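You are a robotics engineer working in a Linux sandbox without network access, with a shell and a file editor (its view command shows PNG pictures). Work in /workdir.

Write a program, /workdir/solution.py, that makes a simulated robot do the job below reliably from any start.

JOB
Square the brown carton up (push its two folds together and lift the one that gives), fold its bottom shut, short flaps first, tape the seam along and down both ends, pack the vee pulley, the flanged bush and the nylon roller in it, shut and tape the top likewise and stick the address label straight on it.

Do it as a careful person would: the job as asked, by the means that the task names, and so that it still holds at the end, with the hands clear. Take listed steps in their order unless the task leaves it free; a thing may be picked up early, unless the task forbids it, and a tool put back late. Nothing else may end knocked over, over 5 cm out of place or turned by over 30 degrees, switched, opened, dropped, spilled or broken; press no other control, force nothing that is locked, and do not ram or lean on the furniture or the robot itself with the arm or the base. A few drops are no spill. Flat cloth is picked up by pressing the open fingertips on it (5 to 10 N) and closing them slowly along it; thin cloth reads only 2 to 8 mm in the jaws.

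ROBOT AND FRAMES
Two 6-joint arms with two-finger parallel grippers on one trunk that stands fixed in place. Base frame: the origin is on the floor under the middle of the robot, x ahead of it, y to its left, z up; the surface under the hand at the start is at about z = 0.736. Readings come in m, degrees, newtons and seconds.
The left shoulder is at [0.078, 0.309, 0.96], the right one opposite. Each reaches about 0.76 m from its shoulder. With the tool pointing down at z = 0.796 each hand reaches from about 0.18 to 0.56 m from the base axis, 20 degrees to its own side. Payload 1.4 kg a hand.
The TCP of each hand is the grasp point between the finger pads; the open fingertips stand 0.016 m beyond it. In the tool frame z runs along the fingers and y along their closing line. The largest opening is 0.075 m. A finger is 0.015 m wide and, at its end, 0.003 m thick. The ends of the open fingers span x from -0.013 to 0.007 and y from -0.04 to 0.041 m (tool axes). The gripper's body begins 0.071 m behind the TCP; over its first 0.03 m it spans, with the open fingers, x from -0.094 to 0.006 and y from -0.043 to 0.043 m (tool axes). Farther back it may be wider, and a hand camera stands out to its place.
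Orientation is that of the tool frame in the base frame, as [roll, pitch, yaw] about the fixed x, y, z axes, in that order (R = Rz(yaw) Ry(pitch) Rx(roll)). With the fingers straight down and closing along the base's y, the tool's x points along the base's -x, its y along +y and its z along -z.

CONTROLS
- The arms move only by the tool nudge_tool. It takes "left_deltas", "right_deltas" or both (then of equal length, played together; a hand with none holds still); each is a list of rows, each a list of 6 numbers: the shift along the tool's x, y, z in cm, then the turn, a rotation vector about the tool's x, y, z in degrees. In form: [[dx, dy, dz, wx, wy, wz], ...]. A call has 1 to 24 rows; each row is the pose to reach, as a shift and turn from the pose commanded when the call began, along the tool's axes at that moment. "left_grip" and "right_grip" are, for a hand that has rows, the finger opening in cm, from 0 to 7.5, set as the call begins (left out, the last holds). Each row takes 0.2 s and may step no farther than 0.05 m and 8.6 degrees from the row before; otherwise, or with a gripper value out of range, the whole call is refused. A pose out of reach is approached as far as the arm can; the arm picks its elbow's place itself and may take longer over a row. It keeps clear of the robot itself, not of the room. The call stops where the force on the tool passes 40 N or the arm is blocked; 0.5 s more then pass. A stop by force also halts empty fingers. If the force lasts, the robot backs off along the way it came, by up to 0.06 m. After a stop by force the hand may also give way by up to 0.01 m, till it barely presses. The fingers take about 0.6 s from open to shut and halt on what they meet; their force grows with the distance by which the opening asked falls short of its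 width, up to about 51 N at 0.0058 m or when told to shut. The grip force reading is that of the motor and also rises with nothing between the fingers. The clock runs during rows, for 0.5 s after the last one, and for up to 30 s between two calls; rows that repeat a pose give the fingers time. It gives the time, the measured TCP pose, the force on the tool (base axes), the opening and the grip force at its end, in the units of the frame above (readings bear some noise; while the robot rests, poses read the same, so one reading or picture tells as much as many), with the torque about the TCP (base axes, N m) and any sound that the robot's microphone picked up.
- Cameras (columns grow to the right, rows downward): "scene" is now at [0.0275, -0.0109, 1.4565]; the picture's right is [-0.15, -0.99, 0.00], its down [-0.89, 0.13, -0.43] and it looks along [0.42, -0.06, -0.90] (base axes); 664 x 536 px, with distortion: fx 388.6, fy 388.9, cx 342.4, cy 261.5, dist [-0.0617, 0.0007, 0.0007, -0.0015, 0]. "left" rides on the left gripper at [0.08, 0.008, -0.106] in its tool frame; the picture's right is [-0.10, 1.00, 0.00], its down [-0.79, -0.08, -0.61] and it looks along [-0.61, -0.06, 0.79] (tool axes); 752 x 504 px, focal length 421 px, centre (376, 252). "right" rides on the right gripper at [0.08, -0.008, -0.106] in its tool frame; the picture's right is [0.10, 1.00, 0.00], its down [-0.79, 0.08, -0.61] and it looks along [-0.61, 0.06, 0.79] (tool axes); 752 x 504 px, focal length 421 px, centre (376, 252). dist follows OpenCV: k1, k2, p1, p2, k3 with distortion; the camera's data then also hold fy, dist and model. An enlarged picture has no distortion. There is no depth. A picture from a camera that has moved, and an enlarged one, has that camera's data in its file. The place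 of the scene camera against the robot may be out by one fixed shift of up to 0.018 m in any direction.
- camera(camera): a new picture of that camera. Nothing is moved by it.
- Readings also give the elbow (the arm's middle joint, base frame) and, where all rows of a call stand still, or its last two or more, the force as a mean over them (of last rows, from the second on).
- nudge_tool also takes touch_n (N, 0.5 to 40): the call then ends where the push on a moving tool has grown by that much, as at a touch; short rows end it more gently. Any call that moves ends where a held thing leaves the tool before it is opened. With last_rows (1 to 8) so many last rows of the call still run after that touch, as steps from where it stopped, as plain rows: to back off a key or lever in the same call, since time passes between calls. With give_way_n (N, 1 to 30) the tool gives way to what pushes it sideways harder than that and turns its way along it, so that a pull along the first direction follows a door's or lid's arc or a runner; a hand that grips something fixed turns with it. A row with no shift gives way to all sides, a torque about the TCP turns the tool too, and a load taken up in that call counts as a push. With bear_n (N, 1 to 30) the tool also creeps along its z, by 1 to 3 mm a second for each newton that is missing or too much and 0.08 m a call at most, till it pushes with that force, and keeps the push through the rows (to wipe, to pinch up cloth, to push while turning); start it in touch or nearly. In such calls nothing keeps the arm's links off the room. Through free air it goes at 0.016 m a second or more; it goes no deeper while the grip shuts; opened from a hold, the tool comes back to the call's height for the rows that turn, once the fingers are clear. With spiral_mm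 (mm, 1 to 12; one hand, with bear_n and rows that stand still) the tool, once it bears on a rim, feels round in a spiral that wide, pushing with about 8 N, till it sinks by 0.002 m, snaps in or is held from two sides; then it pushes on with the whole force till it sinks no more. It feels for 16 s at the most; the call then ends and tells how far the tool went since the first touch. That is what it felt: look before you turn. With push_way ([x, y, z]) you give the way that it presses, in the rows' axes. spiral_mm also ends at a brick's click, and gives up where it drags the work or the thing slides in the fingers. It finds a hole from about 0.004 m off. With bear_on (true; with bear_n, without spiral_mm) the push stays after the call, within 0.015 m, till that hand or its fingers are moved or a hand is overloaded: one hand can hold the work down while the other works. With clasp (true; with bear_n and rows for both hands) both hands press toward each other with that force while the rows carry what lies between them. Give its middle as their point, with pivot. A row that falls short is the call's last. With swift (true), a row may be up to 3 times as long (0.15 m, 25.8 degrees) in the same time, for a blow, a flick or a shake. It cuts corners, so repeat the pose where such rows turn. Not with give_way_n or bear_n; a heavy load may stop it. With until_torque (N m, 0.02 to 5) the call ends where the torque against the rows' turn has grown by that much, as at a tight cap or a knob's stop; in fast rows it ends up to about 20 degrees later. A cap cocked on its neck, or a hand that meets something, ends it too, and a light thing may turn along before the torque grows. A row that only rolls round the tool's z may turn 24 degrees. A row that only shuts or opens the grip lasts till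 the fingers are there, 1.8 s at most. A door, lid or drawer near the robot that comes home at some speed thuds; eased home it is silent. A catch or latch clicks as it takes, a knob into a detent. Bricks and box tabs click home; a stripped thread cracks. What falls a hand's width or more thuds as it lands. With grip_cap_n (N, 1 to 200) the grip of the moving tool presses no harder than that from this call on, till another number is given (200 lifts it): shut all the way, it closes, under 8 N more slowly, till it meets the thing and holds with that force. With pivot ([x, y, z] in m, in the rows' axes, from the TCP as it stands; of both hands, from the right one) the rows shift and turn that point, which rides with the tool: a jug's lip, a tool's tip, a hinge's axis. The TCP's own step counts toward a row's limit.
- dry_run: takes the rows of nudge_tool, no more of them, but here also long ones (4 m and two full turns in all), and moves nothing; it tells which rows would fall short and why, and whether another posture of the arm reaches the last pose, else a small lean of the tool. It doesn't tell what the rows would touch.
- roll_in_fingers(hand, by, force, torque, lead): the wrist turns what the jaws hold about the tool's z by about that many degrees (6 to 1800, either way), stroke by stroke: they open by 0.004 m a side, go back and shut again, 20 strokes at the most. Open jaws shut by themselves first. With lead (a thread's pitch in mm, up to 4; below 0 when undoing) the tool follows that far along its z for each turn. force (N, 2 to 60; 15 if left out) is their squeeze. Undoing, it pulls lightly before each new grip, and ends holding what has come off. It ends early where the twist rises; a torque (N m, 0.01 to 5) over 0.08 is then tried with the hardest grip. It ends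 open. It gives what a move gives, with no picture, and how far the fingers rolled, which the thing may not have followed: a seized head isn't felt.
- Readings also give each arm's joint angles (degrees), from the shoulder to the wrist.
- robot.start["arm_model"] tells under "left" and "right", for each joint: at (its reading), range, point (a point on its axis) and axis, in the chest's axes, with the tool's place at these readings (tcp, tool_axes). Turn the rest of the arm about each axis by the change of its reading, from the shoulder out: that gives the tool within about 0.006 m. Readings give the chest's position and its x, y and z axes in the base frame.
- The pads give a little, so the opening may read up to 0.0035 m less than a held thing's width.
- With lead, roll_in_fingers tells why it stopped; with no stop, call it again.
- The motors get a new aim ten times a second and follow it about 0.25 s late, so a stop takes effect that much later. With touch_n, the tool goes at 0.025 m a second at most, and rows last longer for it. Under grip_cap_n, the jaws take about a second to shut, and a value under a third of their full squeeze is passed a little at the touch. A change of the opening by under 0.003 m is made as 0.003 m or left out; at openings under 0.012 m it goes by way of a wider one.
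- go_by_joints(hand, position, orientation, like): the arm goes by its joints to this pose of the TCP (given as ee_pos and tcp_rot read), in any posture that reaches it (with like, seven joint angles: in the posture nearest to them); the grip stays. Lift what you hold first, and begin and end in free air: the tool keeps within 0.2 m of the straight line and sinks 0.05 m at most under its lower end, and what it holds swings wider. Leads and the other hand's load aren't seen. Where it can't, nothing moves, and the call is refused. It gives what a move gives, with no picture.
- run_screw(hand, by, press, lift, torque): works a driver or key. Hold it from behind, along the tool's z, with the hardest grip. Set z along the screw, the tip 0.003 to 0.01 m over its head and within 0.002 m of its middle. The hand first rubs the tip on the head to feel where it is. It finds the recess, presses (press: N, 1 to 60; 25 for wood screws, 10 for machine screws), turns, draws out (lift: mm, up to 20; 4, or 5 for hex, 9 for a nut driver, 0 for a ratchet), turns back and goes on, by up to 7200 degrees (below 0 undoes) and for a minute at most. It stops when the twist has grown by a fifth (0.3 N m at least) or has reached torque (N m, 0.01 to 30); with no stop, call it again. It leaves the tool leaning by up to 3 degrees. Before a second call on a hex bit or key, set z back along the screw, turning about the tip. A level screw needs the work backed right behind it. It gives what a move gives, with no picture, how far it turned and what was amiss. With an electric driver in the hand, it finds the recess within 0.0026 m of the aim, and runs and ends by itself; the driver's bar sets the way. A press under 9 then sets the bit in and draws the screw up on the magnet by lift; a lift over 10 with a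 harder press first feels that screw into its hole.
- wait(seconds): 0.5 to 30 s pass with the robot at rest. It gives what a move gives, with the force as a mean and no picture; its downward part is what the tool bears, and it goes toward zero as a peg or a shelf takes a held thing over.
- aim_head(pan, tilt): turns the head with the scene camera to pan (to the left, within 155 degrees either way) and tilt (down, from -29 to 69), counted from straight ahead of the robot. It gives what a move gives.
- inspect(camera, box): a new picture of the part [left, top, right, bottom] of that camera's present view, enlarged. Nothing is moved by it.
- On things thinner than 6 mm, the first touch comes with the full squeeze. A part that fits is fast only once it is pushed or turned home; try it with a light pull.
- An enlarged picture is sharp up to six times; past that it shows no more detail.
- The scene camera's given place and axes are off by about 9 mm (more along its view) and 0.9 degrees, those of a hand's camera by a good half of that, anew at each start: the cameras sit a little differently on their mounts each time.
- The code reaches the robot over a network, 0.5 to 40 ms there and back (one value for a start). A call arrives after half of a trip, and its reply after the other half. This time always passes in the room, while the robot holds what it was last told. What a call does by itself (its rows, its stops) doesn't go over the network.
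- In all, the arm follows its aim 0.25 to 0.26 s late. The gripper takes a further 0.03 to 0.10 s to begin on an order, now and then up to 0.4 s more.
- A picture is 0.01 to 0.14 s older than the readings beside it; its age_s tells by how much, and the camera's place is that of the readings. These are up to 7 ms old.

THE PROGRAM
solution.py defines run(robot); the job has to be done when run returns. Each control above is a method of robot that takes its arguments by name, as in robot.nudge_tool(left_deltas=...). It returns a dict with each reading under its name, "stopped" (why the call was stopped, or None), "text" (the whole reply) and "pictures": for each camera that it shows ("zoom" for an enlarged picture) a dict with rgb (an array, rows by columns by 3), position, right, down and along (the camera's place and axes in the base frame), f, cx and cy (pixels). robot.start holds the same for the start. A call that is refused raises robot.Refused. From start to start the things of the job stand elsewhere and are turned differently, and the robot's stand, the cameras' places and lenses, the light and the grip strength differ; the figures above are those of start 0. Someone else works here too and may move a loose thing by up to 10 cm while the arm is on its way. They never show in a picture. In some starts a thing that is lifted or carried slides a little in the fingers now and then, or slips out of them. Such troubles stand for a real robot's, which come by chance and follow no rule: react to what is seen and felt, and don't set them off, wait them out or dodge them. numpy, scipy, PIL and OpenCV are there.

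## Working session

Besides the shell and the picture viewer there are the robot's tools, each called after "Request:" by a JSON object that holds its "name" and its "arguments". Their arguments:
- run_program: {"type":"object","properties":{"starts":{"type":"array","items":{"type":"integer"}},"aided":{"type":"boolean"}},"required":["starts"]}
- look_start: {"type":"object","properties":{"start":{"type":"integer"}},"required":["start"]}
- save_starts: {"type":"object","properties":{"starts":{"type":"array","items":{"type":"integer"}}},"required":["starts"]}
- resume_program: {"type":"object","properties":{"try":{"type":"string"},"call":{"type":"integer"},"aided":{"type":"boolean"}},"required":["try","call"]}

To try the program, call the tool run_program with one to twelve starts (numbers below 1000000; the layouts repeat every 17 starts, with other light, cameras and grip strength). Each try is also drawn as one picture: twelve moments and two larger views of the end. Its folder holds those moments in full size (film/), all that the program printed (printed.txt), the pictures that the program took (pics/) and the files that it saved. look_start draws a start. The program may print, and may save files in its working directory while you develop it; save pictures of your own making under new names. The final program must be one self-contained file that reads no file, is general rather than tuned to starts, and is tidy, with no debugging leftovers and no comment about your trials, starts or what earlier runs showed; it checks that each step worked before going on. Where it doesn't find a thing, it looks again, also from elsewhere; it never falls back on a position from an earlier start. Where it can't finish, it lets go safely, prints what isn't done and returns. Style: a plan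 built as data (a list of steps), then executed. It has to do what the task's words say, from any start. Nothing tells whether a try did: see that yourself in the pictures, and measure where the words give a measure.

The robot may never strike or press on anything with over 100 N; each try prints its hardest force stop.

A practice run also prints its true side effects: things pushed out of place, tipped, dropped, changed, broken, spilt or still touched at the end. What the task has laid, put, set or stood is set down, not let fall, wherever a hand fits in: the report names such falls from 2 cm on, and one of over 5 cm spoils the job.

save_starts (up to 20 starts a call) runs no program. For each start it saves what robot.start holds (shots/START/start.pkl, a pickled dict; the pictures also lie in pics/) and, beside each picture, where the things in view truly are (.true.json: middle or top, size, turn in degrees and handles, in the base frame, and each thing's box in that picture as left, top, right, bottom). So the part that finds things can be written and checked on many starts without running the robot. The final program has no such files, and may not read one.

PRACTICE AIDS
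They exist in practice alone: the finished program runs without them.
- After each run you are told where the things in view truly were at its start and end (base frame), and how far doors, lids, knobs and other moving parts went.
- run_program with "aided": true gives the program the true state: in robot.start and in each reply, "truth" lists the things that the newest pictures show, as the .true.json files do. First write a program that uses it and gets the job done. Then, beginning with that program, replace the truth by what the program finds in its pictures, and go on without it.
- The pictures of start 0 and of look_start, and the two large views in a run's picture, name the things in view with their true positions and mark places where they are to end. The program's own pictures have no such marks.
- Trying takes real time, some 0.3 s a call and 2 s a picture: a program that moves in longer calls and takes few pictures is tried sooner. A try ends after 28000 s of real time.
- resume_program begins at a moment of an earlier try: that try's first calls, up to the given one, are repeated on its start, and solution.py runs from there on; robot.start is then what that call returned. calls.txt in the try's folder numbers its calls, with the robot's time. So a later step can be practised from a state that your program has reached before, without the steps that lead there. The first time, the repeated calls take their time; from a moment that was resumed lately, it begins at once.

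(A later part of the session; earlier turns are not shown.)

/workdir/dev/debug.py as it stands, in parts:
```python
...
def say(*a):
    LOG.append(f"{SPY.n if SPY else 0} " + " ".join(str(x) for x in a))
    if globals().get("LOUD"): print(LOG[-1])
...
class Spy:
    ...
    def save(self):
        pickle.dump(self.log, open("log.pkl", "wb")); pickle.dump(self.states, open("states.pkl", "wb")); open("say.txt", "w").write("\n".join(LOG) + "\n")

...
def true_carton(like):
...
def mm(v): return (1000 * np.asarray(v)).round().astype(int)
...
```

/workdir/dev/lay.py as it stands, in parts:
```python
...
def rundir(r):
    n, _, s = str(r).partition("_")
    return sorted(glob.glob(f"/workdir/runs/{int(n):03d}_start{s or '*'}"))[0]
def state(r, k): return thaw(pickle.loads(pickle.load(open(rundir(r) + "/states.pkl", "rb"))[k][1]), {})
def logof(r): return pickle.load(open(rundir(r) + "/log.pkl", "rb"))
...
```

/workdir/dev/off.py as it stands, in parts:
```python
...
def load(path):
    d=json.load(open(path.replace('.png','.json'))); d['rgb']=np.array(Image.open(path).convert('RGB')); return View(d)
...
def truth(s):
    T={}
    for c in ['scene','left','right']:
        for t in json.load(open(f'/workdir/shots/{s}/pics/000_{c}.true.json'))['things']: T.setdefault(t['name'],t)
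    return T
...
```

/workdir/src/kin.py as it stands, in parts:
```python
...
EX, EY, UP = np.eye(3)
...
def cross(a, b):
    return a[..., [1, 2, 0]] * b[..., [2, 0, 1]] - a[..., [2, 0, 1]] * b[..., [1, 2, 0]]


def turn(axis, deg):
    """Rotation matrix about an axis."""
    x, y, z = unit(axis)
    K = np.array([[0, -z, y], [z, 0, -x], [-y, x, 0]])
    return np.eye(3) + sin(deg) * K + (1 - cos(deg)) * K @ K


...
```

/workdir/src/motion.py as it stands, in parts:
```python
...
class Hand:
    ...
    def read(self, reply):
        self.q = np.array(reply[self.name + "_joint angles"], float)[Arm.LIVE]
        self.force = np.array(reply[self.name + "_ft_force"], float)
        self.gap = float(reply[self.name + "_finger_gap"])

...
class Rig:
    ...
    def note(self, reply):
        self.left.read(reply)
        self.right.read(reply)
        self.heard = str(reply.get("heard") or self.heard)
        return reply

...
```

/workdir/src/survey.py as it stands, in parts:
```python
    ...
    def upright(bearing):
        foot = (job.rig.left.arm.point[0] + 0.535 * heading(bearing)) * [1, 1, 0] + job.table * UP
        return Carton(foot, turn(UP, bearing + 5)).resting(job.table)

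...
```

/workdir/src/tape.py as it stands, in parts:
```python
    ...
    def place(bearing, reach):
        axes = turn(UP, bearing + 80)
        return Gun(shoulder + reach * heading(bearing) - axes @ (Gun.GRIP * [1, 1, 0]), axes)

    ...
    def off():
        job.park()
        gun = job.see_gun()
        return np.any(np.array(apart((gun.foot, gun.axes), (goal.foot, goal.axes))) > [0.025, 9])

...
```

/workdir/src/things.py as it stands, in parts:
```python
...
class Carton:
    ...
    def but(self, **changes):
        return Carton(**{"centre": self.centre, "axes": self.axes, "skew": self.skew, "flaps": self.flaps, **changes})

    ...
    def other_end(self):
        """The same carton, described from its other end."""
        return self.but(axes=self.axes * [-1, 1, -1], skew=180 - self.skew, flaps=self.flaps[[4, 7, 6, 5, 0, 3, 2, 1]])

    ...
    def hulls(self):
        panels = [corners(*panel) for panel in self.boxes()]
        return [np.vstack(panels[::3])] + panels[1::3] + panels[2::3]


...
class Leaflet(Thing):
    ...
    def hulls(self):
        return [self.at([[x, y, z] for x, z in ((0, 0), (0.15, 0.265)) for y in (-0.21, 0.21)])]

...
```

```bash
cd /workdir && cat src/cam.py && sed -n '/def look/,$p' src/eyes.py | head -70
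```

```text
# ---------------------------------------------------------------- pictures


class View:
    """A picture with its camera's data."""

    def __init__(self, picture):
        self.rgb = np.asarray(picture["rgb"])
        self.place = np.array(picture["position"], float)
        self.axes = Rot.from_matrix(np.column_stack([picture[key] for key in ("right", "down", "along")])).as_matrix()
        self.K = np.array([[picture["f"], 0, picture["cx"]], [0, picture.get("fy", picture["f"]), picture["cy"]], [0, 0, 1.0]])
        self.dist = np.array(picture.get("dist", np.zeros(5)), float)

    def posed(self, place, axes):
        view = copy.copy(self)
        view.place, view.axes = place, axes
        return view

    def pixel(self, points):
        c = (np.asarray(points, float) - self.place) @ self.axes
        depth = np.maximum(c[..., 2], 0.002)
        x, y = c[..., 0] / depth, c[..., 1] / depth
        if self.dist.any():
            k1, k2, p1, p2, k3 = self.dist
            r2 = np.minimum(x * x + y * y, 3.0)
            k = 1 + r2 * (k1 + r2 * (k2 + r2 * k3)) + (r2 < 3) * 2 * (p1 * y + p2 * x)
            x, y = x * k + p2 * r2, y * k + p1 * r2
        return np.stack([self.K[0, 0] * x + self.K[0, 2], self.K[1, 1] * y + self.K[1, 2]], axis=-1)

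    def ray(self, pixels):
        pixels = np.asarray(pixels, float)
        xy = cv2.undistortPoints(pixels.reshape(-1, 1, 2), self.K, self.dist).reshape(-1, 2)
        return (np.column_stack([xy, np.ones(len(xy))]) @ self.axes.T).reshape(pixels.shape[:-1] + (3,))

    def at_height(self, pixels, z):
        way = self.ray(pixels)
        return self.place + way * ((z - self.place[2]) / way[..., 2:])

    def sample(self, points, image=None):
        """What the picture, or an image made from it, shows at a grid of points; zero outside it."""
        at = np.clip(self.pixel(points), -10, 1e4).astype(np.float32)
        return cv2.remap(self.rgb if image is None else image, at[..., 0], at[..., 1], cv2.INTER_LINEAR)

    def outline(self, hulls):
        """A mask of what these convex bodies cover."""
        mask = np.zeros(self.rgb.shape[:2], np.uint8)
        for hull in hulls:
            cv2.fillConvexPoly(mask, cv2.convexHull(np.round(16 * np.clip(self.pixel(hull), -3000, 3000)).astype(np.int32)), 1, shift=4)
        return mask

    def behind(self, balls):
        """A mask of what these balls hide."""
        hulls = []
        for centre, _, _, radius in balls:
            if (centre - self.place) @ self.axes[:, 2] > radius + 0.005:
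                hulls.append(centre + radius * RING @ frame(centre - self.place, self.axes[:, 0]).T)
        return self.outline(hulls) > 0


class Chart:
    """A level grid of points, to see pictures from above."""

    def __init__(self, height, step=0.00125, x=(0.95, 0.15), y=(0.4, -0.85)):
        self.step, self.corner = step, np.array([x[0], y[0], height])
        self.points = self.point(np.dstack(np.meshgrid(np.arange((y[0] - y[1]) / step), np.arange((x[0] - x[1]) / step))))

    def point(self, pixels):
        return self.corner - self.step * np.asarray(pixels, float) @ [EY, EX]

    def patches(self, mask):
        return [self.point(rim[:, 0]) for rim in rims(mask)]


def oblong(points):
    """Middle, heading, length and width of the least rectangle round level points."""
    middle, sides, angle = cv2.minAreaRect(1000 * points[:, :2].astype(np.float32))
    return np.r_[np.divide(middle, 1000), points[0, 2]], angle + 90 * (sides[0] < sides[1]), max(sides) / 1000, min(sides) / 1000


def blur(image, sigma):
    return cv2.GaussianBlur(image.astype(np.float32), (0, 0), sigma)


def grown(mask, pixels):
    """The mask widened by so many pixels, or narrowed if below zero."""
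    disc = cv2.getStructuringElement(cv2.MORPH_ELLIPSE, (2 * abs(pixels) + 1,) * 2)
    return (cv2.dilate if pixels > 0 else cv2.erode)(mask.astype(np.uint8), disc) > 0


def rims(mask):
    """The outlines of a mask's patches, the largest first."""
    return sorted(cv2.findContours(mask.astype(np.uint8), cv2.RETR_EXTERNAL, cv2.CHAIN_APPROX_NONE)[0], key=cv2.contourArea, reverse=True)


def solid(mask):
    """The mask with its slits and holes filled."""
    return cv2.drawContours(np.zeros(mask.shape, np.uint8), rims(grown(grown(mask, 4), -4)), -1, 1, cv2.FILLED) > 0


def roundness(light, radius):
    """For each pixel, the share of the circle round it that runs along an edge."""
    down, right = np.gradient(blur(light, 1))
    edges = (right + 1j * down) ** 2 / (right ** 2 + down ** 2 + 0.015 ** 2)
    return sum((np.roll(edges, (-round(radius * y), -round(radius * x)), (0, 1)) * (x - 1j * y) ** 2).real for x, y, _ in RING) / len(RING)


def tones(rgb, sigma=1.0):
    """Logarithms of brightness, of red against green and of green against blue."""
    red, green, blue = np.log(blur(rgb, sigma) + 4).transpose(2, 0, 1)
    return np.dstack([green, red - green, green - blue])


class Colours:
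    """What each pixel of a picture looks like, judged against the tones of the table's wood."""

    def __init__(self, rgb, wood):
        self.light, red, yellow = (tones(rgb) - wood).transpose(2, 0, 1)
        self.warmth = red + yellow
        self.wood = (np.abs(self.light) < 0.7) & (np.abs(red) < 0.05) & (yellow > -0.05) & (yellow < 0.09)
        self.grey = self.warmth < -0.09
        self.red = red - yellow > 0.3
        self.brown = (red > 0.075) & (self.warmth > 0.16) & ~self.red
        self.orange = (self.warmth > 0.42) & ~self.red
        self.white = self.grey & (self.light > 0.1)
    def look(self, middle=None, size=None):
        """A picture from the head, of everything or of so many metres round a point."""
        if middle is None:
            view = self.picture("scene")
        else:
            whole, extent = self.corrected(self.whole), np.array(self.whole.rgb.shape[1::-1])
            half = extent / 2 * min(1, size * whole.K[0, 0] / ((middle - whole.place) @ whole.axes[:, 2]) / extent[0])
            at = np.clip(whole.pixel(middle), half, extent - half)
            view = View(self.robot.inspect(camera="scene", box=[int(n) for n in np.r_[at - half, at + half]])["pictures"]["zoom"])
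        return self.corrected(view)

    def corrected(self, view):
        return view.posed(view.place + self.shift, self.swing @ view.axes)

    def mounted(self, view, hand, q):
        (p, R), (place, axes) = hand.arm.fk(q), self.mounts[hand]
        return view.posed(p + R @ place, R @ axes)

    def sight(self, middle=None, size=None, hand=None):
        """A picture from the head or from a hand, its colours, and where the arms may hide something."""
        self.rig.wait(0.5)
        view = self.mounted(self.picture(hand.name), hand, hand.q) if hand else self.look(middle, size)
        arms = [b for h in self.rig.hands for b in h.balls(room=0.005 if h is hand else 0.015)]
        return view, Colours(view.rgb, self.wood[hand]), view.behind(arms)

    def fingertips(self, hand, views):
        """Where the hand's camera shows the two open fingertips: as the tops of what is dark in most pictures."""
        dark = np.median([tones(view.rgb)[..., 0] for view in views], axis=0) < self.wood[hand][0] - 0.55
        dark, found = np.argwhere(grown(grown(dark, -1), 1))[:, ::-1], []
        for expected in views[0].posed(*self.mounts[hand]).pixel(self.FINGERTIPS):
            near = dark[np.linalg.norm(dark - expected, axis=1) < 55]
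            if not len(near):
                raise Failed(f"the {hand.name} camera does not show its fingers")
            top = near[:, 1].min()
            found.append([near[near[:, 1] <= top + 2, 0].mean(), top])
        return np.array(found)

    def calibrate(self, chart, above, shots):
        """Find the errors of cameras and joints from the wood that head and hands both saw. Gives the table's height."""
        known, ties, tips, stated = grain(above, self.wood[None]), [], {}, dict(self.mounts)
        for hand, taken in shots.items():
            seen = np.vstack([view.sample(chart.points)[known[1] > 0] for _, view in taken])
            self.wood[hand] = np.median(tones(seen[None, seen[:, 1] > 70])[0], axis=0)
            tips[hand] = self.fingertips(hand, [view for _, view in taken])
            found = [(hand, q, view, *tie_points(view, self.wood[hand], chart, known)) for q, view in taken]
            found = [tie for tie in found if len(tie[3])]
            if len(found) < 4:
                raise Failed(f"the {hand.name} camera does not recognise the table")
            ties += found

        def misses(x):
            self.shift, self.swing, table = 0.012 * x[:3], tilted(0.9 * x[3:6]), chart.corner[2] + 0.007 * x[6]
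            out, head = [x], self.whole.place + self.shift
            for hand, y in zip(shots, x[7:].reshape(2, -1)):
                hand.arm = hand.stated.bent(2 * y[:6], 0.3 * y[12:].reshape(6, 3))
                self.mounts[hand] = stated[hand][0] + 0.005 * y[6:9], tilted(0.5 * y[9:12]) @ stated[hand][1]
                out.append((shots[hand][0][1].posed(*self.mounts[hand]).pixel(self.FINGERTIPS) - tips[hand]).ravel() / 2)
            for hand, q, view, pixels, points in ties:
                rays = (points - self.whole.place) @ self.swing.T
                out.append((self.mounted(view, hand, q).pixel(head + rays * (table - head[2]) / rays[:, 2:]) - pixels).ravel() / 3)
            return np.concatenate(out)

        best = least_squares(misses, np.zeros(67), loss="cauchy", f_scale=3, max_nfev=25).x
        if np.median(np.abs(misses(best))) > 0.6:
            raise Failed("the cameras do not agree")
        calib_note(self, best, misses(best), ties)  #D
        return chart.corner[2] + 0.007 * best[6]


class Fit:
```

```bash
cd /workdir && sed -n '/^class Fit/,$p' src/eyes.py && python3 -c "
from PIL import Image
fs=['runs/078_start13/p0361_fit0.jpg','runs/078_start14/p0353_fit0.jpg','runs/078_start16/p0326_fit0.jpg']
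W=Image.new('RGB',(3*500,404))
for i,f in enumerate(fs): W.paste(Image.open(f).resize((500,404)),(500*i,0))
W.save('my/a.png')"; for s in 14 16; do sed -n '/== 12/,$p' runs/078_start$s/say.txt | cut -c1-200 | grep -v "plan " | head -11; done
```

```text
class Fit:
    """Moves a thing's outline onto the pixels that look like it and off those that do not."""

    def __init__(self, *evidence):
        self.evidence = [(view, like.astype(np.uint8), (unlike & ~like).astype(np.uint8)) for view, like, unlike in evidence]

    def score(self, thing):
        hulls, total = thing.hulls(), 0
        for view, like, unlike in self.evidence:
            mask = view.outline(hulls)
            total += cv2.countNonZero(mask & like) - cv2.countNonZero(mask & unlike)
        return total

    def best(self, make, steps):
        """The best of the things that make(changes) gives; the search begins with changes of these sizes."""
        x = np.zeros(len(steps))
        for size in (1, -0.5, 0.2):
            options = {"initial_simplex": x + size * np.eye(len(x) + 1, len(x), -1), "xatol": 0.02, "fatol": 5, "maxfev": 80 * len(x)}
            x = minimize(lambda x: x @ x - self.score(make(x * steps)), x, method="Nelder-Mead", options=options).x
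        return make(x * steps)

    def agreement(self, thing):
        """How well the pixels along the outline bear it out, from -1 to 1, and the share of the thing that is in sight."""
        right, wrong, shown = 0, 0, 0.0
        for view, like, unlike in self.evidence:
            mask = view.outline(thing.hulls()) > 0
            inner, outer = grown(mask, -2) & ~grown(mask, -8), grown(mask, 8) & ~grown(mask, 2)
            right += int(like[inner].sum() + unlike[outer].sum())
            wrong += int(unlike[inner].sum() + like[outer].sum())
            shown = max(shown, like[mask].sum() / (mask.sum() + 1))
        return (right - wrong) / (right + wrong + 1), shown
337 == 12 tip the carton on its end t=663
339 see carton a=0.95 s=0.96 [ 0.431 -0.079  0.862] az=-34 nz=0 th=88 [90 90 90 90]
341 clasped [ 0.437 -0.074  0.864] az=-33 nz=1 th=89 [91 95 91 96] gaps 0 0 lag [ -7 -38   6] [ 6 28 29]
342 down [ 0.447 -0.072  0.862] az=-20 nz=0 th=89 [91 95 91 96] gaps 0 0 lag [ -3 -37   9] [-4 23 18]
346 see carton a=0.96 s=0.95 [ 0.441 -0.076  0.862] az=-20 nz=0 th=88 [90 90 90 90]
348 clasped [ 0.448 -0.071  0.862] az=-20 nz=0 th=89 [91 95 91 96] gaps 0 0 lag [-14 -32   3] [-4 29 26]
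349 down [ 0.426 -0.063  0.848] az=-18 nz=47 th=91 [ 1 -1  0  1] gaps 0 0 lag [-10 -35   3] [ 2 19 12]
350 ! nudge_tool stopped=None {'heard': 'thud'}
353 see carton a=0.92 s=0.94 [ 0.436 -0.074  0.862] az=-1 nz=0 th=88 [90 90 90 90]
353 at failure None gaps 0 0 lag [-1  0 -1] [ 0 -2  1]
354 FAILED the carton has not tipped <- tip_over
317 == 12 tip the carton on its end t=644
319 see carton a=0.98 s=0.98 [ 0.442 -0.074  0.876] az=-34 nz=0 th=86 [90 90 90 90]
321 clasped [ 0.45  -0.086  0.87 ] az=-34 nz=0 th=88 [90 96 90 96] gaps 0 0 lag [-13 -32   5] [-12  30  31]
322 down [ 0.433 -0.082  0.862] az=-19 nz=61 th=92 [ 0 -1  1  1] gaps 0 0 lag [  0 -32   1] [-6 21 14]
323 ! nudge_tool stopped=None {'heard': 'thud'}
326 see carton a=0.84 s=0.93 [ 0.513 -0.1    0.876] az=-19 nz=0 th=86 [90 90 90 90] err [-12  11  80] 1.9 th -7 fl [90 91 89 89]
326 at failure [ 0.525 -0.111  0.796] az=-21 nz=0 th=92 [ 0 -1  1  1] gaps 0 0 lag [ 0  2 -1] [-3 -1  4]
327 FAILED the carton has not tipped <- tip_over
331 see carton a=0.84 s=0.93 [ 0.513 -0.099  0.876] az=-19 nz=0 th=86 [90 90 90 90] err [-12  12  80] 2.0 th -7 fl [90 91 89 89]
333 clasped [ 0.525 -0.111  0.796] az=-20 nz=0 th=92 [ 4 -1  2  1] gaps 0 0 lag [-14 -34   8] [-9 25 17]
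334 down [ 0.403 -0.067  0.852] az=-23 nz=41 th=92 [ 2 -1  2  1] gaps 0 0 lag [-11 -35   1] [ 4 18  6]
```

View /workdir/my/a.png

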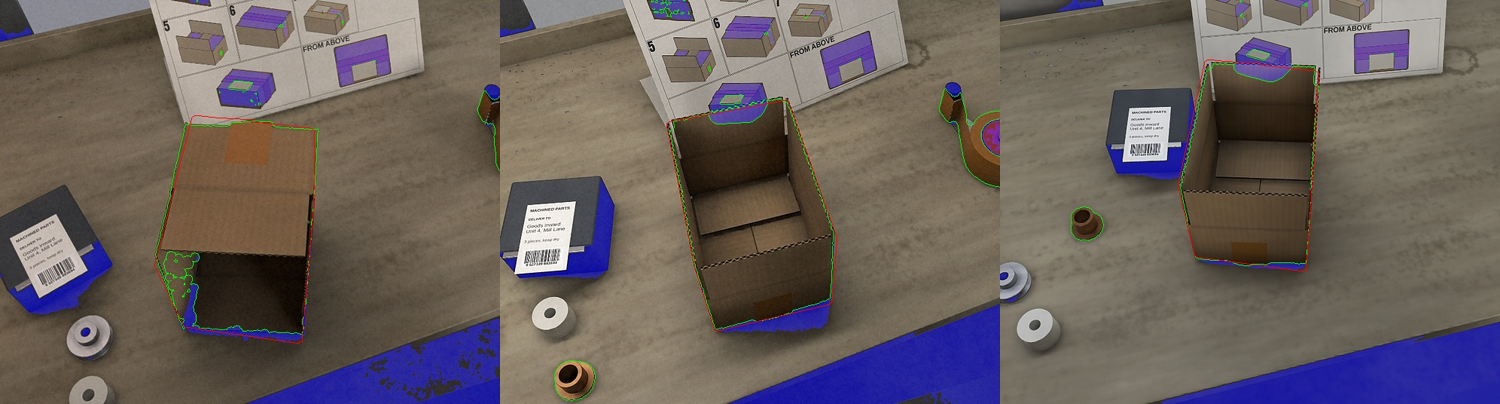

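```bash
cd /workdir && for d in runs/06[0-9]* runs/078*; do [ -f $d/say.txt ] && awk -v d=$(basename $d) '/== /{s=$0; on=($0 ~ /tip/)} on && /(down|clasped) /{print d, substr(s,index(s,"==")+3,2), $0}' $d/say.txt; done | cut -c1-150 | head -70; cat src/tape.py
```

```text
068_start10 12 357 clasped [ 0.457 -0.074  0.873] az=-34 nz=0 th=89 [91 96 91 99] gaps 0 0 lag [-12 -34  -1] [-11  26  25]
068_start10 12 359 down [ 0.44  -0.066  0.864] az=-20 nz=78 th=91 [ 1 -1  0  1] gaps 0 0 lag [  1 -38  -6] [-1 19  5]
068_start10 13 367 clasped [ 0.444 -0.07   0.858] az=-20 nz=91 th=89 [91 95 91 98] gaps 0 0 lag [ -2 -30 -14] [-25  29  -6]
068_start10 13 368 down [ 0.447 -0.066  0.799] az=140 nz=180 th=89 [91 95 90 97] gaps 0 0 lag [  0 -42 -25] [-17  18  15]
068_start8 12 314 clasped [ 0.395 -0.122  0.87 ] az=-45 nz=0 th=88 [90 94 90 95] gaps 0 0 lag [ -5 -34  13] [ 4 31 32]
068_start8 12 315 down [ 0.394 -0.117  0.869] az=-8 nz=0 th=88 [90 94 90 95] gaps 0 0 lag [ 13 -24  19] [-16  12   9]
068_start8 12 321 clasped [ 0.394 -0.116  0.87 ] az=-9 nz=0 th=88 [90 94 90 95] gaps 0 0 lag [-10 -26  17] [-7 18 10]
068_start8 12 322 down [ 0.388 -0.117  0.856] az=-7 nz=90 th=88 [90 93 90 94] gaps 0 0 lag [ -3 -23   8] [ 1 20 10]
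068_start8 13 330 clasped [ 0.388 -0.117  0.854] az=-7 nz=90 th=88 [90 93 90 94] gaps 0 0 lag [-17 -26  -4] [-10  19  -5]
068_start8 13 331 down [ 0.398 -0.116  0.854] az=-8 nz=90 th=88 [90 93 90 94] gaps 0 0 lag [-13 -27  -6] [-7 19 -7]
068_start8 13 337 clasped [ 0.399 -0.116  0.854] az=-7 nz=90 th=88 [90 93 90 94] gaps 0 0 lag [-16 -25 -10] [-7 19 -8]
068_start8 13 339 down [ 0.387 -0.111  0.795] az=-45 nz=180 th=88 [90 92 90 91] gaps 0 0 lag [ -1 -26 -29] [-17  14  21]
068_start9 12 345 clasped [ 0.528 -0.104  0.863] az=-22 nz=0 th=88 [90 92 90 96] gaps 0 0 lag [-16 -37  -1] [-10  27  18]
068_start9 12 346 down [ 0.468 -0.043  0.854] az=-9 nz=81 th=92 [ 1 -1 -1  1] gaps 0 0 lag [ -2 -30  -1] [-5 24 12]
068_start9 13 354 clasped [ 0.468 -0.045  0.849] az=-9 nz=90 th=88 [90 92 90 94] gaps 0 0 lag [ -4 -29 -14] [-18  26  -8]
068_start9 13 356 down [ 0.472 -0.039  0.789] az=-36 nz=0 th=92 [ 1 -1 -1  1] gaps 0 0 lag [  0 -39 -29] [-18  20  17]
078_start13 12 349 clasped [ 0.457 -0.072  0.864] az=-33 nz=0 th=88 [90 94 90 95] gaps 0 0 lag [ -7 -37   7] [ 6 28 30]
078_start13 12 350 down [ 0.451 -0.076  0.864] az=-21 nz=0 th=88 [90 94 90 95] gaps 0 0 lag [ -1 -35   6] [-3 21 18]
078_start13 12 356 clasped [ 0.451 -0.076  0.864] az=-22 nz=0 th=88 [90 94 90 95] gaps 0 0 lag [-14 -31  -1] [-4 27 24]
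078_start13 12 357 down [ 0.442 -0.073  0.849] az=-19 nz=89 th=88 [90 94 90 94] gaps 0 0 lag [-10 -37   1] [ 4 20 14]
078_start13 12 368 clasped [ 0.444 -0.069  0.849] az=-19 nz=90 th=88 [90 94 90 93] gaps 0 0 lag [-13 -28   5] [-6 31 28]
078_start13 12 369 down [ 0.435 -0.074  0.829] az=-19 nz=1 th=92 [ 1 -1 -1  1] gaps 0 0 lag [ -9 -35  11] [ 0 21 13]
078_start13 12 380 clasped [ 0.427 -0.072  0.79 ] az=-17 nz=0 th=92 [ 4 -1  3  1] gaps 0 0 lag [-13 -27   8] [-4 27 25]
078_start13 12 381 down [ 0.407 -0.06   0.849] az=-21 nz=45 th=92 [ 2 -1  2  1] gaps 0 0 lag [-14 -37  -2] [ 4 18  5]
078_start14 12 341 clasped [ 0.437 -0.074  0.864] az=-33 nz=1 th=89 [91 95 91 96] gaps 0 0 lag [ -7 -38   6] [ 6 28 29]
078_start14 12 342 down [ 0.447 -0.072  0.862] az=-20 nz=0 th=89 [91 95 91 96] gaps 0 0 lag [ -3 -37   9] [-4 23 18]
078_start14 12 348 clasped [ 0.448 -0.071  0.862] az=-20 nz=0 th=89 [91 95 91 96] gaps 0 0 lag [-14 -32   3] [-4 29 26]
078_start14 12 349 down [ 0.426 -0.063  0.848] az=-18 nz=47 th=91 [ 1 -1  0  1] gaps 0 0 lag [-10 -35   3] [ 2 19 12]
078_start14 12 360 clasped [ 0.445 -0.067  0.788] az=-1 nz=0 th=91 [ 2 -1  2  1] gaps 0 0 lag [-12 -31  18] [-12  24   9]
078_start14 12 362 down [ 0.402 -0.052  0.839] az=-21 nz=37 th=91 [ 2 -1  2  1] gaps 0 0 lag [-19 -33   4] [12 14  5]
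078_start14 12 373 clasped [ 0.41  -0.059  0.788] az=-19 nz=0 th=91 [ 9 -1 10  1] gaps 0 0 lag [-10 -23   6] [ 3 18 18]
078_start14 12 374 down [ 0.423 -0.067  0.788] az=-18 nz=0 th=91 [16 -1 17  1] gaps 0 0 lag [ -9 -18  -5] [-3 11  4]
078_start14 12 380 clasped [ 0.424 -0.068  0.788] az=-18 nz=0 th=91 [ 5 -1  5  1] gaps 0 0 lag [-12 -28   8] [-4 31 27]
078_start14 12 381 down [ 0.443 -0.07   0.806] az=-21 nz=10 th=91 [ 5 -1  6  1] gaps 0 0 lag [ -5 -33  10] [ 5 19 13]
078_start15 12 334 clasped [ 0.415 -0.106  0.873] az=-30 nz=0 th=87 [90 96 90 96] gaps 0 0 lag [ -8 -33  14] [ 3 26 25]
078_start15 12 335 down [ 0.414 -0.116  0.875] az=-8 nz=1 th=87 [90 96 90 96] gaps 0 0 lag [  4 -30  15] [-16  18   9]
078_start15 12 341 clasped [ 0.415 -0.113  0.873] az=-9 nz=0 th=87 [90 96 90 96] gaps 0 0 lag [-13 -31  17] [-11  24   8]
078_start15 12 342 down [ 0.411 -0.117  0.858] az=-8 nz=90 th=87 [90 94 90 94] gaps 0 0 lag [ -6 -26   8] [-4 23  9]
078_start15 13 350 clasped [ 0.411 -0.116  0.857] az=-8 nz=90 th=87 [90 94 90 94] gaps 0 0 lag [-16 -28  -4] [-12  23  -7]
078_start15 13 351 down [ 0.442 -0.117  0.857] az=-8 nz=90 th=87 [90 94 90 94] gaps 0 0 lag [-13 -29  -7] [-9 26 -9]
078_start15 13 357 clasped [ 0.443 -0.117  0.857] az=-7 nz=90 th=87 [90 94 90 94] gaps 0 0 lag [-15 -30 -13] [-11  25 -12]
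078_start15 13 359 down [ 0.408 -0.11   0.799] az=135 nz=180 th=87 [90 93 90 93] gaps 0 0 lag [ -1 -26 -32] [-16  15  17]
078_start16 12 321 clasped [ 0.45  -0.086  0.87 ] az=-34 nz=0 th=88 [90 96 90 96] gaps 0 0 lag [-13 -32   5] [-12  30  31]
078_start16 12 322 down [ 0.433 -0.082  0.862] az=-19 nz=61 th=92 [ 0 -1  1  1] gaps 0 0 lag [  0 -32   1] [-6 21 14]
078_start16 12 333 clasped [ 0.525 -0.111  0.796] az=-20 nz=0 th=92 [ 4 -1  2  1] gaps 0 0 lag [-14 -34   8] [-9 25 17]
078_start16 12 334 down [ 0.403 -0.067  0.852] az=-23 nz=41 th=92 [ 2 -1  2  1] gaps 0 0 lag [-11 -35   1] [ 4 18  6]
078_start16 12 345 clasped [ 0.377 -0.059  0.796] az=-23 nz=0 th=92 [ 9 -1  8  1] gaps 0 0 lag [ -5 -19  11] [ 2 17 20]
078_start16 12 346 down [ 0.438 -0.085  0.796] az=-19 nz=0 th=92 [16 -1 14  1] gaps 0 0 lag [ -6 -16  -5] [-3  9  4]
078_start16 12 352 clasped [ 0.438 -0.085  0.796] az=-19 nz=0 th=92 [ 5 -1  3  1] gaps 0 0 lag [-13 -27   8] [-5 27 24]
078_start16 12 353 down [ 0.399 -0.068  0.849] az=-24 nz=38 th=92 [ 4 -1  3  1] gaps 0 0 lag [-12 -33   2] [ 6 19  6]
# ---------------------------------------------------------------- the tape gun

# The roller's way over the carton, in legs. Each entry: along the seam and above the rim (m), how far the
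# surface there faces from up toward the far end and how far the gun leans (degrees), push and pull (N).
TAPE_WAY = {
    "start": [(0.135, -0.04, 90, -15, 0, 0)],
    "far end": [(0.105, -0.05, 90, -15, 0, 0), (0.105, -0.05, 90, -15, 6, 2), (0.105, -0.002, 90, -15, 5, 2.5),
                (0.105, 0.012, 90, -15, 1.5, 2.5), (0.1, 0.002, 0, -15, 0, 1), (0.095, 0, 0, -15, 6, 1), (0.07, 0, 0, -10, 7, 2),
                (0.05, 0, 0, -12, 7, 1.5)],
    "seam": [(0, 0, 0, 5, 7, 1.5), (-0.05, 0, 0, 25, 7, 1.5), (-0.095, 0, 0, 40, 6, 1), (-0.125, 0, 0, 46, 2, 1), (-0.115, -0.012, -90, 52, 0, 1)],
    "near end": [(-0.112, -0.012, -90, 54, 0, 1), (-0.105, -0.012, -90, 54, 0, 1), (-0.105, -0.012, -90, 54, 7, 1),
                 (-0.105, -0.056, -90, 52, 7, 1.5)],
    "cut": [(-0.105, -0.056, -90, pitch, 6, 1) for pitch in (42, 38, 34, 28, 20)],
}

# The tool's axes in those of the gun: for turning it on the table, and for taping.
TO_TURN, TO_TAPE = frame([sin(30), 0, -cos(30)], -EX), frame(-UP, EX)


def in_hand(point, hold=TO_TAPE):
    return (point - Gun.GRIP) @ hold


def handle_goal(gun, hold, height):
    return Goal(gun.at(Gun.GRIP) + height * UP, oriented(gun.axes @ hold, 1.0), local=TCP)


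def take_gun(job, hold):
    rig, hand, gun = job.rig, job.rig.right, job.see_gun()
    way = rig.plan(hand, [handle_goal(gun, hold, height) for height in (0.08, 0.04, 0.0)], job.room("gun"), gap=OPEN)
    job.approach({hand: way}, OPEN)
    rig.follow({hand: way[1:]}, step=0.02)
    rig.grip(hand, 0, grip_cap_n=200)
    if abs(hand.gap - Gun.HANDLE) > 0.006:
        raise Failed("the fingers missed the gun's handle")
    hand.carry("gun", [(*in_hand(point, hold), radius) for point, radius in Gun.BALLS], Gun.WEIGHT, in_hand(Gun.MASS, hold))
    hand.lay_down = lambda: lay_gun(job, gun, hold)
    rig.follow({hand: rig.shifted(hand, 0.02 * UP)}, step=0.015)
    gun_note(job, "taken", hold)  #D


def lay_gun(job, gun, hold):
    rig, hand = job.rig, job.rig.right
    if hand.place()[2] > job.table + 0.08:
        job.approach({hand: rig.plan(hand, [handle_goal(gun, hold, 0.08)], job.room())})
    rig.follow({hand: rig.plan(hand, [handle_goal(gun, hold, 0.02)], job.room(sunk=0.03), seed=hand.q)}, step=0.02, swing=6)
    hand.carry()
    way = rig.plan(hand, [handle_goal(gun, hold, height) for height in (0.0, 0.08)], job.room("gun"), seed=hand.q)
    rig.follow({hand: way[:1]}, step=0.01)
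    gun_note(job, "laid", hold)  #D
    rig.grip(hand, OPEN)
    rig.follow({hand: way[1:]}, step=0.02)
    job.things["gun"] = gun


def ready_place(job):
    """Where the gun is to lie so that the wrist can take it for taping."""
    shoulder = job.rig.right.arm.point[0] * [1, 1, 0] + job.table * UP
    others = Obstacles(job.things["leaflet"].boxes() + [ball(job.upright.centre + 0.15 * (job.upright.u - UP), 0.12)])

    def place(bearing, reach):
        axes = turn(UP, bearing + 80)
        return Gun(shoulder + reach * heading(bearing) - axes @ (Gun.GRIP * [1, 1, 0]), axes)

    def cost(gun):
        points = gun.at([Gun.ROLL, Gun.ROLLER, Gun.GRIP])
        room = min(others.gaps(points).min() - 0.09, min(map(job.inset, points)) - 0.04, 0)
        return np.linalg.norm(gun.foot - job.gun_home.foot) - 5 * room

    return min((place(bearing, reach) for bearing in range(-60, -20, 3) for reach in np.arange(0.36, 0.47, 0.02)), key=cost)


def bring_gun(job, goal):
    def off():
        job.park()
        gun = job.see_gun()
        return np.any(np.array(apart((gun.foot, gun.axes), (goal.foot, goal.axes))) > [0.025, 9])

    if off():
        take_gun(job, TO_TURN)
        lay_gun(job, goal, TO_TURN)
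        if off():
            raise Failed("the gun does not lie as it should")


def ready_gun(job):
    bring_gun(job, ready_place(job))


def return_gun(job):
    bring_gun(job, job.gun_home)


def roller_goal(carton, along, height, facing, pitch, push, pull):
    normal, ahead = carton.axes @ [sin(facing), 0, cos(facing)], carton.axes @ [-cos(facing), 0, sin(facing)]
    tool = carton.axes @ frame(EY, [sin(pitch), 0, -cos(pitch)])
    point = carton.rim + carton.axes @ [along, 0, height] + (Gun.ROLLER_RADIUS + Carton.BOARD / 2) * normal
    return Goal(point, [(EZ, tool[:, 2], 1.5), (EX, tool[:, 0], 0.5)], local=in_hand(Gun.ROLLER), force=pull * ahead - push * normal)


def hold_aside(job, way):
    """Move the left hand from the seam to a corner of the carton, out of the gun's way."""
    rig, (left, right), carton = job.rig, job.rig.hands, job.carton
    goals = [fingertip(carton.rim + carton.axes @ [-0.06, 0.06, height], -carton.w, 45, -carton.u, -press * UP)
             for height, press in ((0.03, 0), (0.004, 0), (0.002, 16))]
    aside = rig.plan(left, goals, job.room("carton") + [b for q in way for b in right.balls(q, 0.02)], gap=0)
    rig.follow({left: rig.shifted(left, 0.005 * UP, 0.03 * UP)}, step=0.015)
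    rig.follow({left: aside[:1]}, grips={left: 0})
    rig.follow({left: aside[1:]}, step=0.012)


def held_gun(hand, shift=(0, 0), tilt=(0, 0)):
    """The gun in the hand, shifted along x and y and tilted about the tool's y and z."""
    p, R = hand.arm.fk(hand.q)
    axes = R @ tilted([0, *tilt]) @ TO_TAPE.T
    return Gun(p + [*shift, 0] - axes @ Gun.GRIP, axes)


def hub_shown(gun, view, colours):
    """The share of the gun's hub that is red in the picture."""
    hub = view.outline(gun.hulls()[1:]) > 0
    return colours.red[hub].sum() / (hub.sum() + 1)


def roller_drift(job):
    """How far beside the seam the roller is: as the head sees the gun or, if its hub is hidden, as the joints tell."""
    right, carton = job.rig.right, job.carton
    view, colours, _ = job.eyes.sight(right.place(), 0.4)
    fit = Fit((view, colours.red & (colours.light > -2), colours.wood | colours.brown))
    gun = fit.best(lambda x: held_gun(right, x[:2], x[2:]), [0.008, 0.008, 2, 2])
    drift_note(job, fit, gun, hub_shown(gun, view, colours))  #D
    return ((gun if hub_shown(gun, view, colours) > 0.5 else held_gun(right)).at(Gun.ROLLER) - carton.rim) @ carton.w


def run_gun(job):
    """Hold the long flaps shut and run the gun up the far end, along the seam and down the near end, then tip it to cut."""
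    rig, (left, right) = job.rig, job.rig.hands
    ready_gun(job)
    carton_ready(job)
    hold_longs(job)
    carton = job.see_carton()
    take_gun(job, TO_TAPE)
    rig.follow({right: rig.shifted(right, 0.05 * UP, 0.13 * UP)}, step=0.02)
    names, goals = zip(*[(name, roller_goal(carton, *stage)) for name, leg in TAPE_WAY.items() for stage in leg])
    way, steer = rig.plan(right, goals, job.room("carton")), np.zeros(3)
    stages = {name: np.flatnonzero(np.array(names) == name) for name in TAPE_WAY}
    job.approach({right: way})
    gun_note(job, "ready", TO_TAPE)  #D
    if hub_shown(held_gun(right), *job.eyes.sight(hand=right)[:2]) < 0.7:
        raise Failed("the gun has slipped in the fingers")

    def roll(*stages):
        rig.follow({right: [right.arm.beside(way[stage], steer) for stage in stages],
                    left: [left.pushing(held, -0.6 * goals[stage].force * [1, 1, 0]) for stage in stages]}, step=0.008, swing=3)
        gun_note(job, names[stages[-1]], TO_TAPE)  #D

    held, rig.heard = left.aim, ""
    for name in ("far end", "seam", "near end"):
        if name == "seam":
            hold_aside(job, way[stages[name][0]:])
            held = left.aim
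        steer -= roller_drift(job) * carton.w
        roll(*stages[name])
    for stage in stages["cut"]:
        if not rig.heard.endswith("snap"):
            roll(stage)
    rig.follow({right: rig.shifted(right, -0.02 * carton.u, 0.11 * UP - 0.035 * carton.u), left: [held]}, step=0.015)
    rig.follow({left: rig.shifted(left, 0.005 * UP, 0.05 * UP + 0.03 * carton.w)}, step=0.015)
    job.park(left)
    lay_gun(job, ready_place(job), TO_TAPE)
    job.park()


def taped(job, line, hand=None):
    """Whether the head or a hand sees tape at these points of the seam's plane: it is more orange than the board beside it."""
    carton = job.carton
    view, colours, _ = job.eyes.sight(carton.rim, 0.4, hand)
    points = carton.rim + np.array([[[along, across, height] for across in np.linspace(-0.06, 0.06, 31)] for along, height in line]) @ carton.axes.T
    warmth = view.sample(points, blur(colours.warmth, 2))
    contrast = np.median(warmth[:, 11:20], axis=1) - np.maximum(np.median(warmth[:, :5], axis=1), np.median(warmth[:, -5:], axis=1))
    tape_note(job, view, line, contrast)  #D
    return np.all(contrast > 0.06)


def tape_seam(job):
    run_gun(job)
    carton, right = job.see_carton(), job.rig.right
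    near, far = ([(end * (Carton.LONG / 2 + Carton.BOARD), -depth) for depth in (0.016, 0.031, 0.046)] for end in (-1, 1))
    whole = taped(job, near + [(along, 0) for along in np.linspace(-0.09, 0.09, 8)])
    job.show(right, carton.centre + Carton.LONG / 2 * carton.u, carton.axes @ [0.1, -0.1, 0.1])
    whole &= taped(job, far, right)
    job.park()
    if not whole:
        raise Failed("the tape does not run all the way")
```

```bash
cd /workdir && cat > dev/t_clasp.py <<'EOF'
exec(open("/workdir/dev/lay.py").read())
import re as _re
for r in sys.argv[1:]:
    L = logof(r); lines = open(rundir(r) + "/say.txt").read().splitlines(); ks = pickle.load(open(rundir(r) + "/states.pkl", "rb")); job = state(r, min(k for k in ks if k >= 12))
    on = False; off = np.zeros(3)
    class S: pass
    SPY = S(); SPY.n = 0
    for l in lines:
        if "== " in l: on = "tip" in l
        m = _re.search(r"see carton a=(0.9|1).*err \[(.*?)\]", l)
        if m and abs(int(m.group(2).split()[2])) < 15: off = np.array(m.group(2).split(), float) / 1000
        if on and _re.search(r"^\d+ (clasped|down)", l):
            n = int(l.split()[0]); SPY.truth = {}
            for k, _, _, x in L:
                if k <= n and x.get("truth"): SPY.fresh = {t["name"]: t for t in x["truth"]}; SPY.truth.update(SPY.fresh)
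                if k == n: job.rig.note(x)
            c = true_carton(job.upright.but(axes=turn(job.upright.w, 90) @ job.upright.axes) if False else job.upright)
            if c.flaps[0] < 45: c = c.other_end()
            if c.w @ job.upright.w < 0: c = c.but(axes=c.axes * [-1, -1, 1])
            roll = np.degrees(np.arctan2(c.n @ cross(c.w, UP), c.n[2]))
            print(r, l.split()[1], n, f"roll {roll:.0f}", [mm(c.axes.T @ (h.place() - off - c.centre)) for h in job.rig.hands], "low", mm(np.vstack(c.hulls())[:, 2].min() + off[2] - job.table), mm(off))
EOF
python3 dev/t_clasp.py 68_8 68_9 68_10 78_13 78_14 78_15 78_16 | sed 's/array//g'; grep -n "STIFFNESS =\|FRICTION =" src/kin.py; python3 - <<'EOF'
import pickle
L=pickle.load(open('/workdir/runs/078_start15/log.pkl','rb'))
for k,_,_,x in L:
    if k==350: print([t for t in x['truth'] if t['name']=='brown carton'])
EOF
```

```text
135:    FRICTION = np.array([0.2, 0.6, 0.4, 0.5, 0.45, 0.4])
136:    STIFFNESS = np.array([80.0, 80, 80, 10, 10, 10])
[{'name': 'brown carton', 'centre': [0.4, -0.192, 0.857], 'size': [0.21, 0.096, 0.004], 'yaw': 82.0, 'tilt': 87, 'foot_top_z': [0.752, 0.962]}]Traceback (most recent call last):
  File "/workdir/dev/t_clasp.py", line 16, in <module>
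    if k == n: job.rig.note(x)
               ~~~~~~~~~~~~^^^
  File "src", line 491, in note
AttributeError: 'Rig' object has no attribute 'heard'
```

```bash
cd /workdir && sed -i 's/    on = False; off/    job.rig.heard = ""; on = False; off/' dev/t_clasp.py && python3 dev/t_clasp.py 68_8 68_9 68_10 78_13 78_14 78_15 78_16 | sed 's/array//g'
```

```text
68_8 clasped 314 roll -0 [([-1, 75, 16]), ([  0, -75,  21])] low 0 [3 4 0]
68_8 down 315 roll -0 [([-2, 74, 15]), ([  0, -78,  19])] low 0 [3 4 0]
68_8 clasped 321 roll -0 [([-28,  71,  -9]), ([-25, -78, -12])] low 0 [2 3 0]
68_8 down 322 roll 90 [([-29,  75,  -4]), ([-27, -77,  -8])] low -2 [2 3 0]
68_8 clasped 330 roll 90 [([-24,  74,  -1]), ([-30, -77,  -2])] low -1 [2 3 0]
68_8 down 331 roll 90 [([-23,  74,  -2]), ([-30, -77,  -2])] low -2 [2 3 0]
68_8 clasped 337 roll 90 [([ -6,  71, -39]), ([-13, -79, -39])] low -1 [2 3 0]
68_8 down 339 roll -180 [([-13,  76, -41]), ([-14, -75, -40])] low -1 [2 3 0]
68_9 clasped 345 roll -0 [([-28,  75,  -6]), ([-26, -79, -11])] low 0 [-7  3  0]
68_9 down 346 roll 99 [([-30,  76,  -5]), ([-24, -80,  -8])] low -2 [-7  3  0]
68_9 clasped 354 roll 90 [([ -8,  75, -37]), ([ -8, -80, -42])] low -1 [-7  3  0]
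68_9 down 356 roll -180 [([-11,  82, -42]), ([-10, -80, -38])] low -1 [-7  3  0]
68_10 clasped 357 roll -0 [([-27,  77, -11]), ([-27, -72, -10])] low 0 [-11  -3   2]
68_10 down 359 roll 103 [([-33,  79,  -5]), ([-27, -80,  -6])] low -2 [-11  -3   2]
68_10 clasped 367 roll 91 [([ -5,  77, -39]), ([ -7, -76, -37])] low -1 [-11  -3   2]
68_10 down 368 roll 180 [([-10,  80, -43]), ([ -9, -79, -39])] low -1 [-11  -3   2]
78_13 clasped 349 roll -0 [([-3, 76, 22]), ([ -3, -77,  19])] low 0 [-9  1  2]
78_13 down 350 roll 0 [([-5, 75, 21]), ([ -2, -79,  18])] low 0 [-9  1  2]
78_13 clasped 356 roll -0 [([-29,  76,  -5]), ([-28, -78, -12])] low 0 [-9  1  2]
78_13 down 357 roll 89 [([-34,  80,   2]), ([-30, -80,  -8])] low 0 [-9  1  2]
78_13 clasped 368 roll 90 [([ -1,  76, -43]), ([ -5, -78, -44])] low -2 [-9  1  2]
78_13 down 369 roll 179 [([ -8,  80, -46]), ([ -4, -79, -48])] low 35 [-9  1  2]
78_13 clasped 380 roll -180 [([ 31,  75, -63]), ([ 29, -77, -61])] low 0 [-9  1  2]
78_13 down 381 roll -135 [([  4,  79, -56]), ([  0, -79, -47])] low -3 [-9  1  2]
78_14 clasped 341 roll 0 [([ 0, 76, 20]), ([ -4, -79,  20])] low 0 [-5 -3  0]
78_14 down 342 roll -0 [([-1, 76, 18]), ([ -4, -81,  18])] low 0 [-5 -3  0]
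78_14 clasped 348 roll 0 [([-27,  76,  -9]), ([-30, -79, -13])] low 0 [-5 -3  0]
78_14 down 349 roll 133 [([-33,  76, -10]), ([-23, -81, -14])] low -4 [-5 -3  0]
78_14 clasped 360 roll -180 [([ 28,  76, -64]), ([ 29, -82, -62])] low -1 [-5 -3  0]
78_14 down 362 roll -143 [([ -5,  76, -54]), ([  0, -82, -50])] low -3 [-5 -3  0]
78_14 clasped 373 roll 180 [([   1,   69, -100]), ([  3, -73, -99])] low -1 [-5 -3  0]
78_14 down 374 roll -180 [([ -23,   60, -107]), ([ -21,  -66, -107])] low -1 [-5 -3  0]
78_14 clasped 380 roll 180 [([ 29,  76, -63]), ([ 27, -78, -62])] low -1 [-5 -3  0]
78_14 down 381 roll -170 [([ 25,  75, -61]), ([ 23, -81, -65])] low -2 [-5 -3  0]
78_15 clasped 334 roll -0 [([-2, 77, 16]), ([  0, -79,  21])] low 0 [-13   4   1]
78_15 down 335 roll 0 [([-3, 74, 15]), ([ -2, -84,  18])] low 0 [-13   4   1]
78_15 clasped 341 roll -0 [([-26,  76, -11]), ([-22, -84,  -7])] low 0 [-14   3   1]
78_15 down 342 roll 90 [([-29,  78,  -9]), ([-31, -81,  -9])] low -3 [-14   3   1]
78_15 clasped 350 roll 90 [([-24,  75,  -5]), ([-30, -82,  -4])] low -3 [-14   3   1]
78_15 down 351 roll 90 [([-23,  76,  -5]), ([-29, -82,  -4])] low -2 [-14   3   1]
78_15 clasped 357 roll 90 [([ -4,  76, -40]), ([-11, -84, -40])] low -2 [-14   3   1]
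78_15 down 359 roll 180 [([-13,  73, -42]), ([-13, -78, -41])] low -1 [-14   3   1]
78_16 clasped 321 roll 0 [([-27,  78, -16]), ([-25, -74, -16])] low 0 [-10   9   6]
78_16 down 322 roll 120 [([-28,  79,  -7]), ([-23, -78,  -7])] low -4 [-10   9   6]
78_16 clasped 333 roll -180 [([ 33,  76, -61]), ([ 28, -75, -63])] low -1 [-10   9   6]
78_16 down 334 roll -139 [([ -2,  79, -59]), ([ -5, -78, -53])] low -3 [-10   9   6]
78_16 clasped 345 roll -180 [([  9,  68, -95]), ([   2,  -70, -100])] low -1 [-10   9   6]
78_16 down 346 roll 180 [([  -8,   61, -107]), ([ -12,  -62, -108])] low -1 [-10   9   6]
78_16 clasped 352 roll 180 [([ 32,  76, -63]), ([ 27, -75, -63])] low -1 [-10   9   6]
78_16 down 353 roll -143 [([ -6,  78, -63]), ([ -9, -78, -56])] low -3 [-10   9   6]
```

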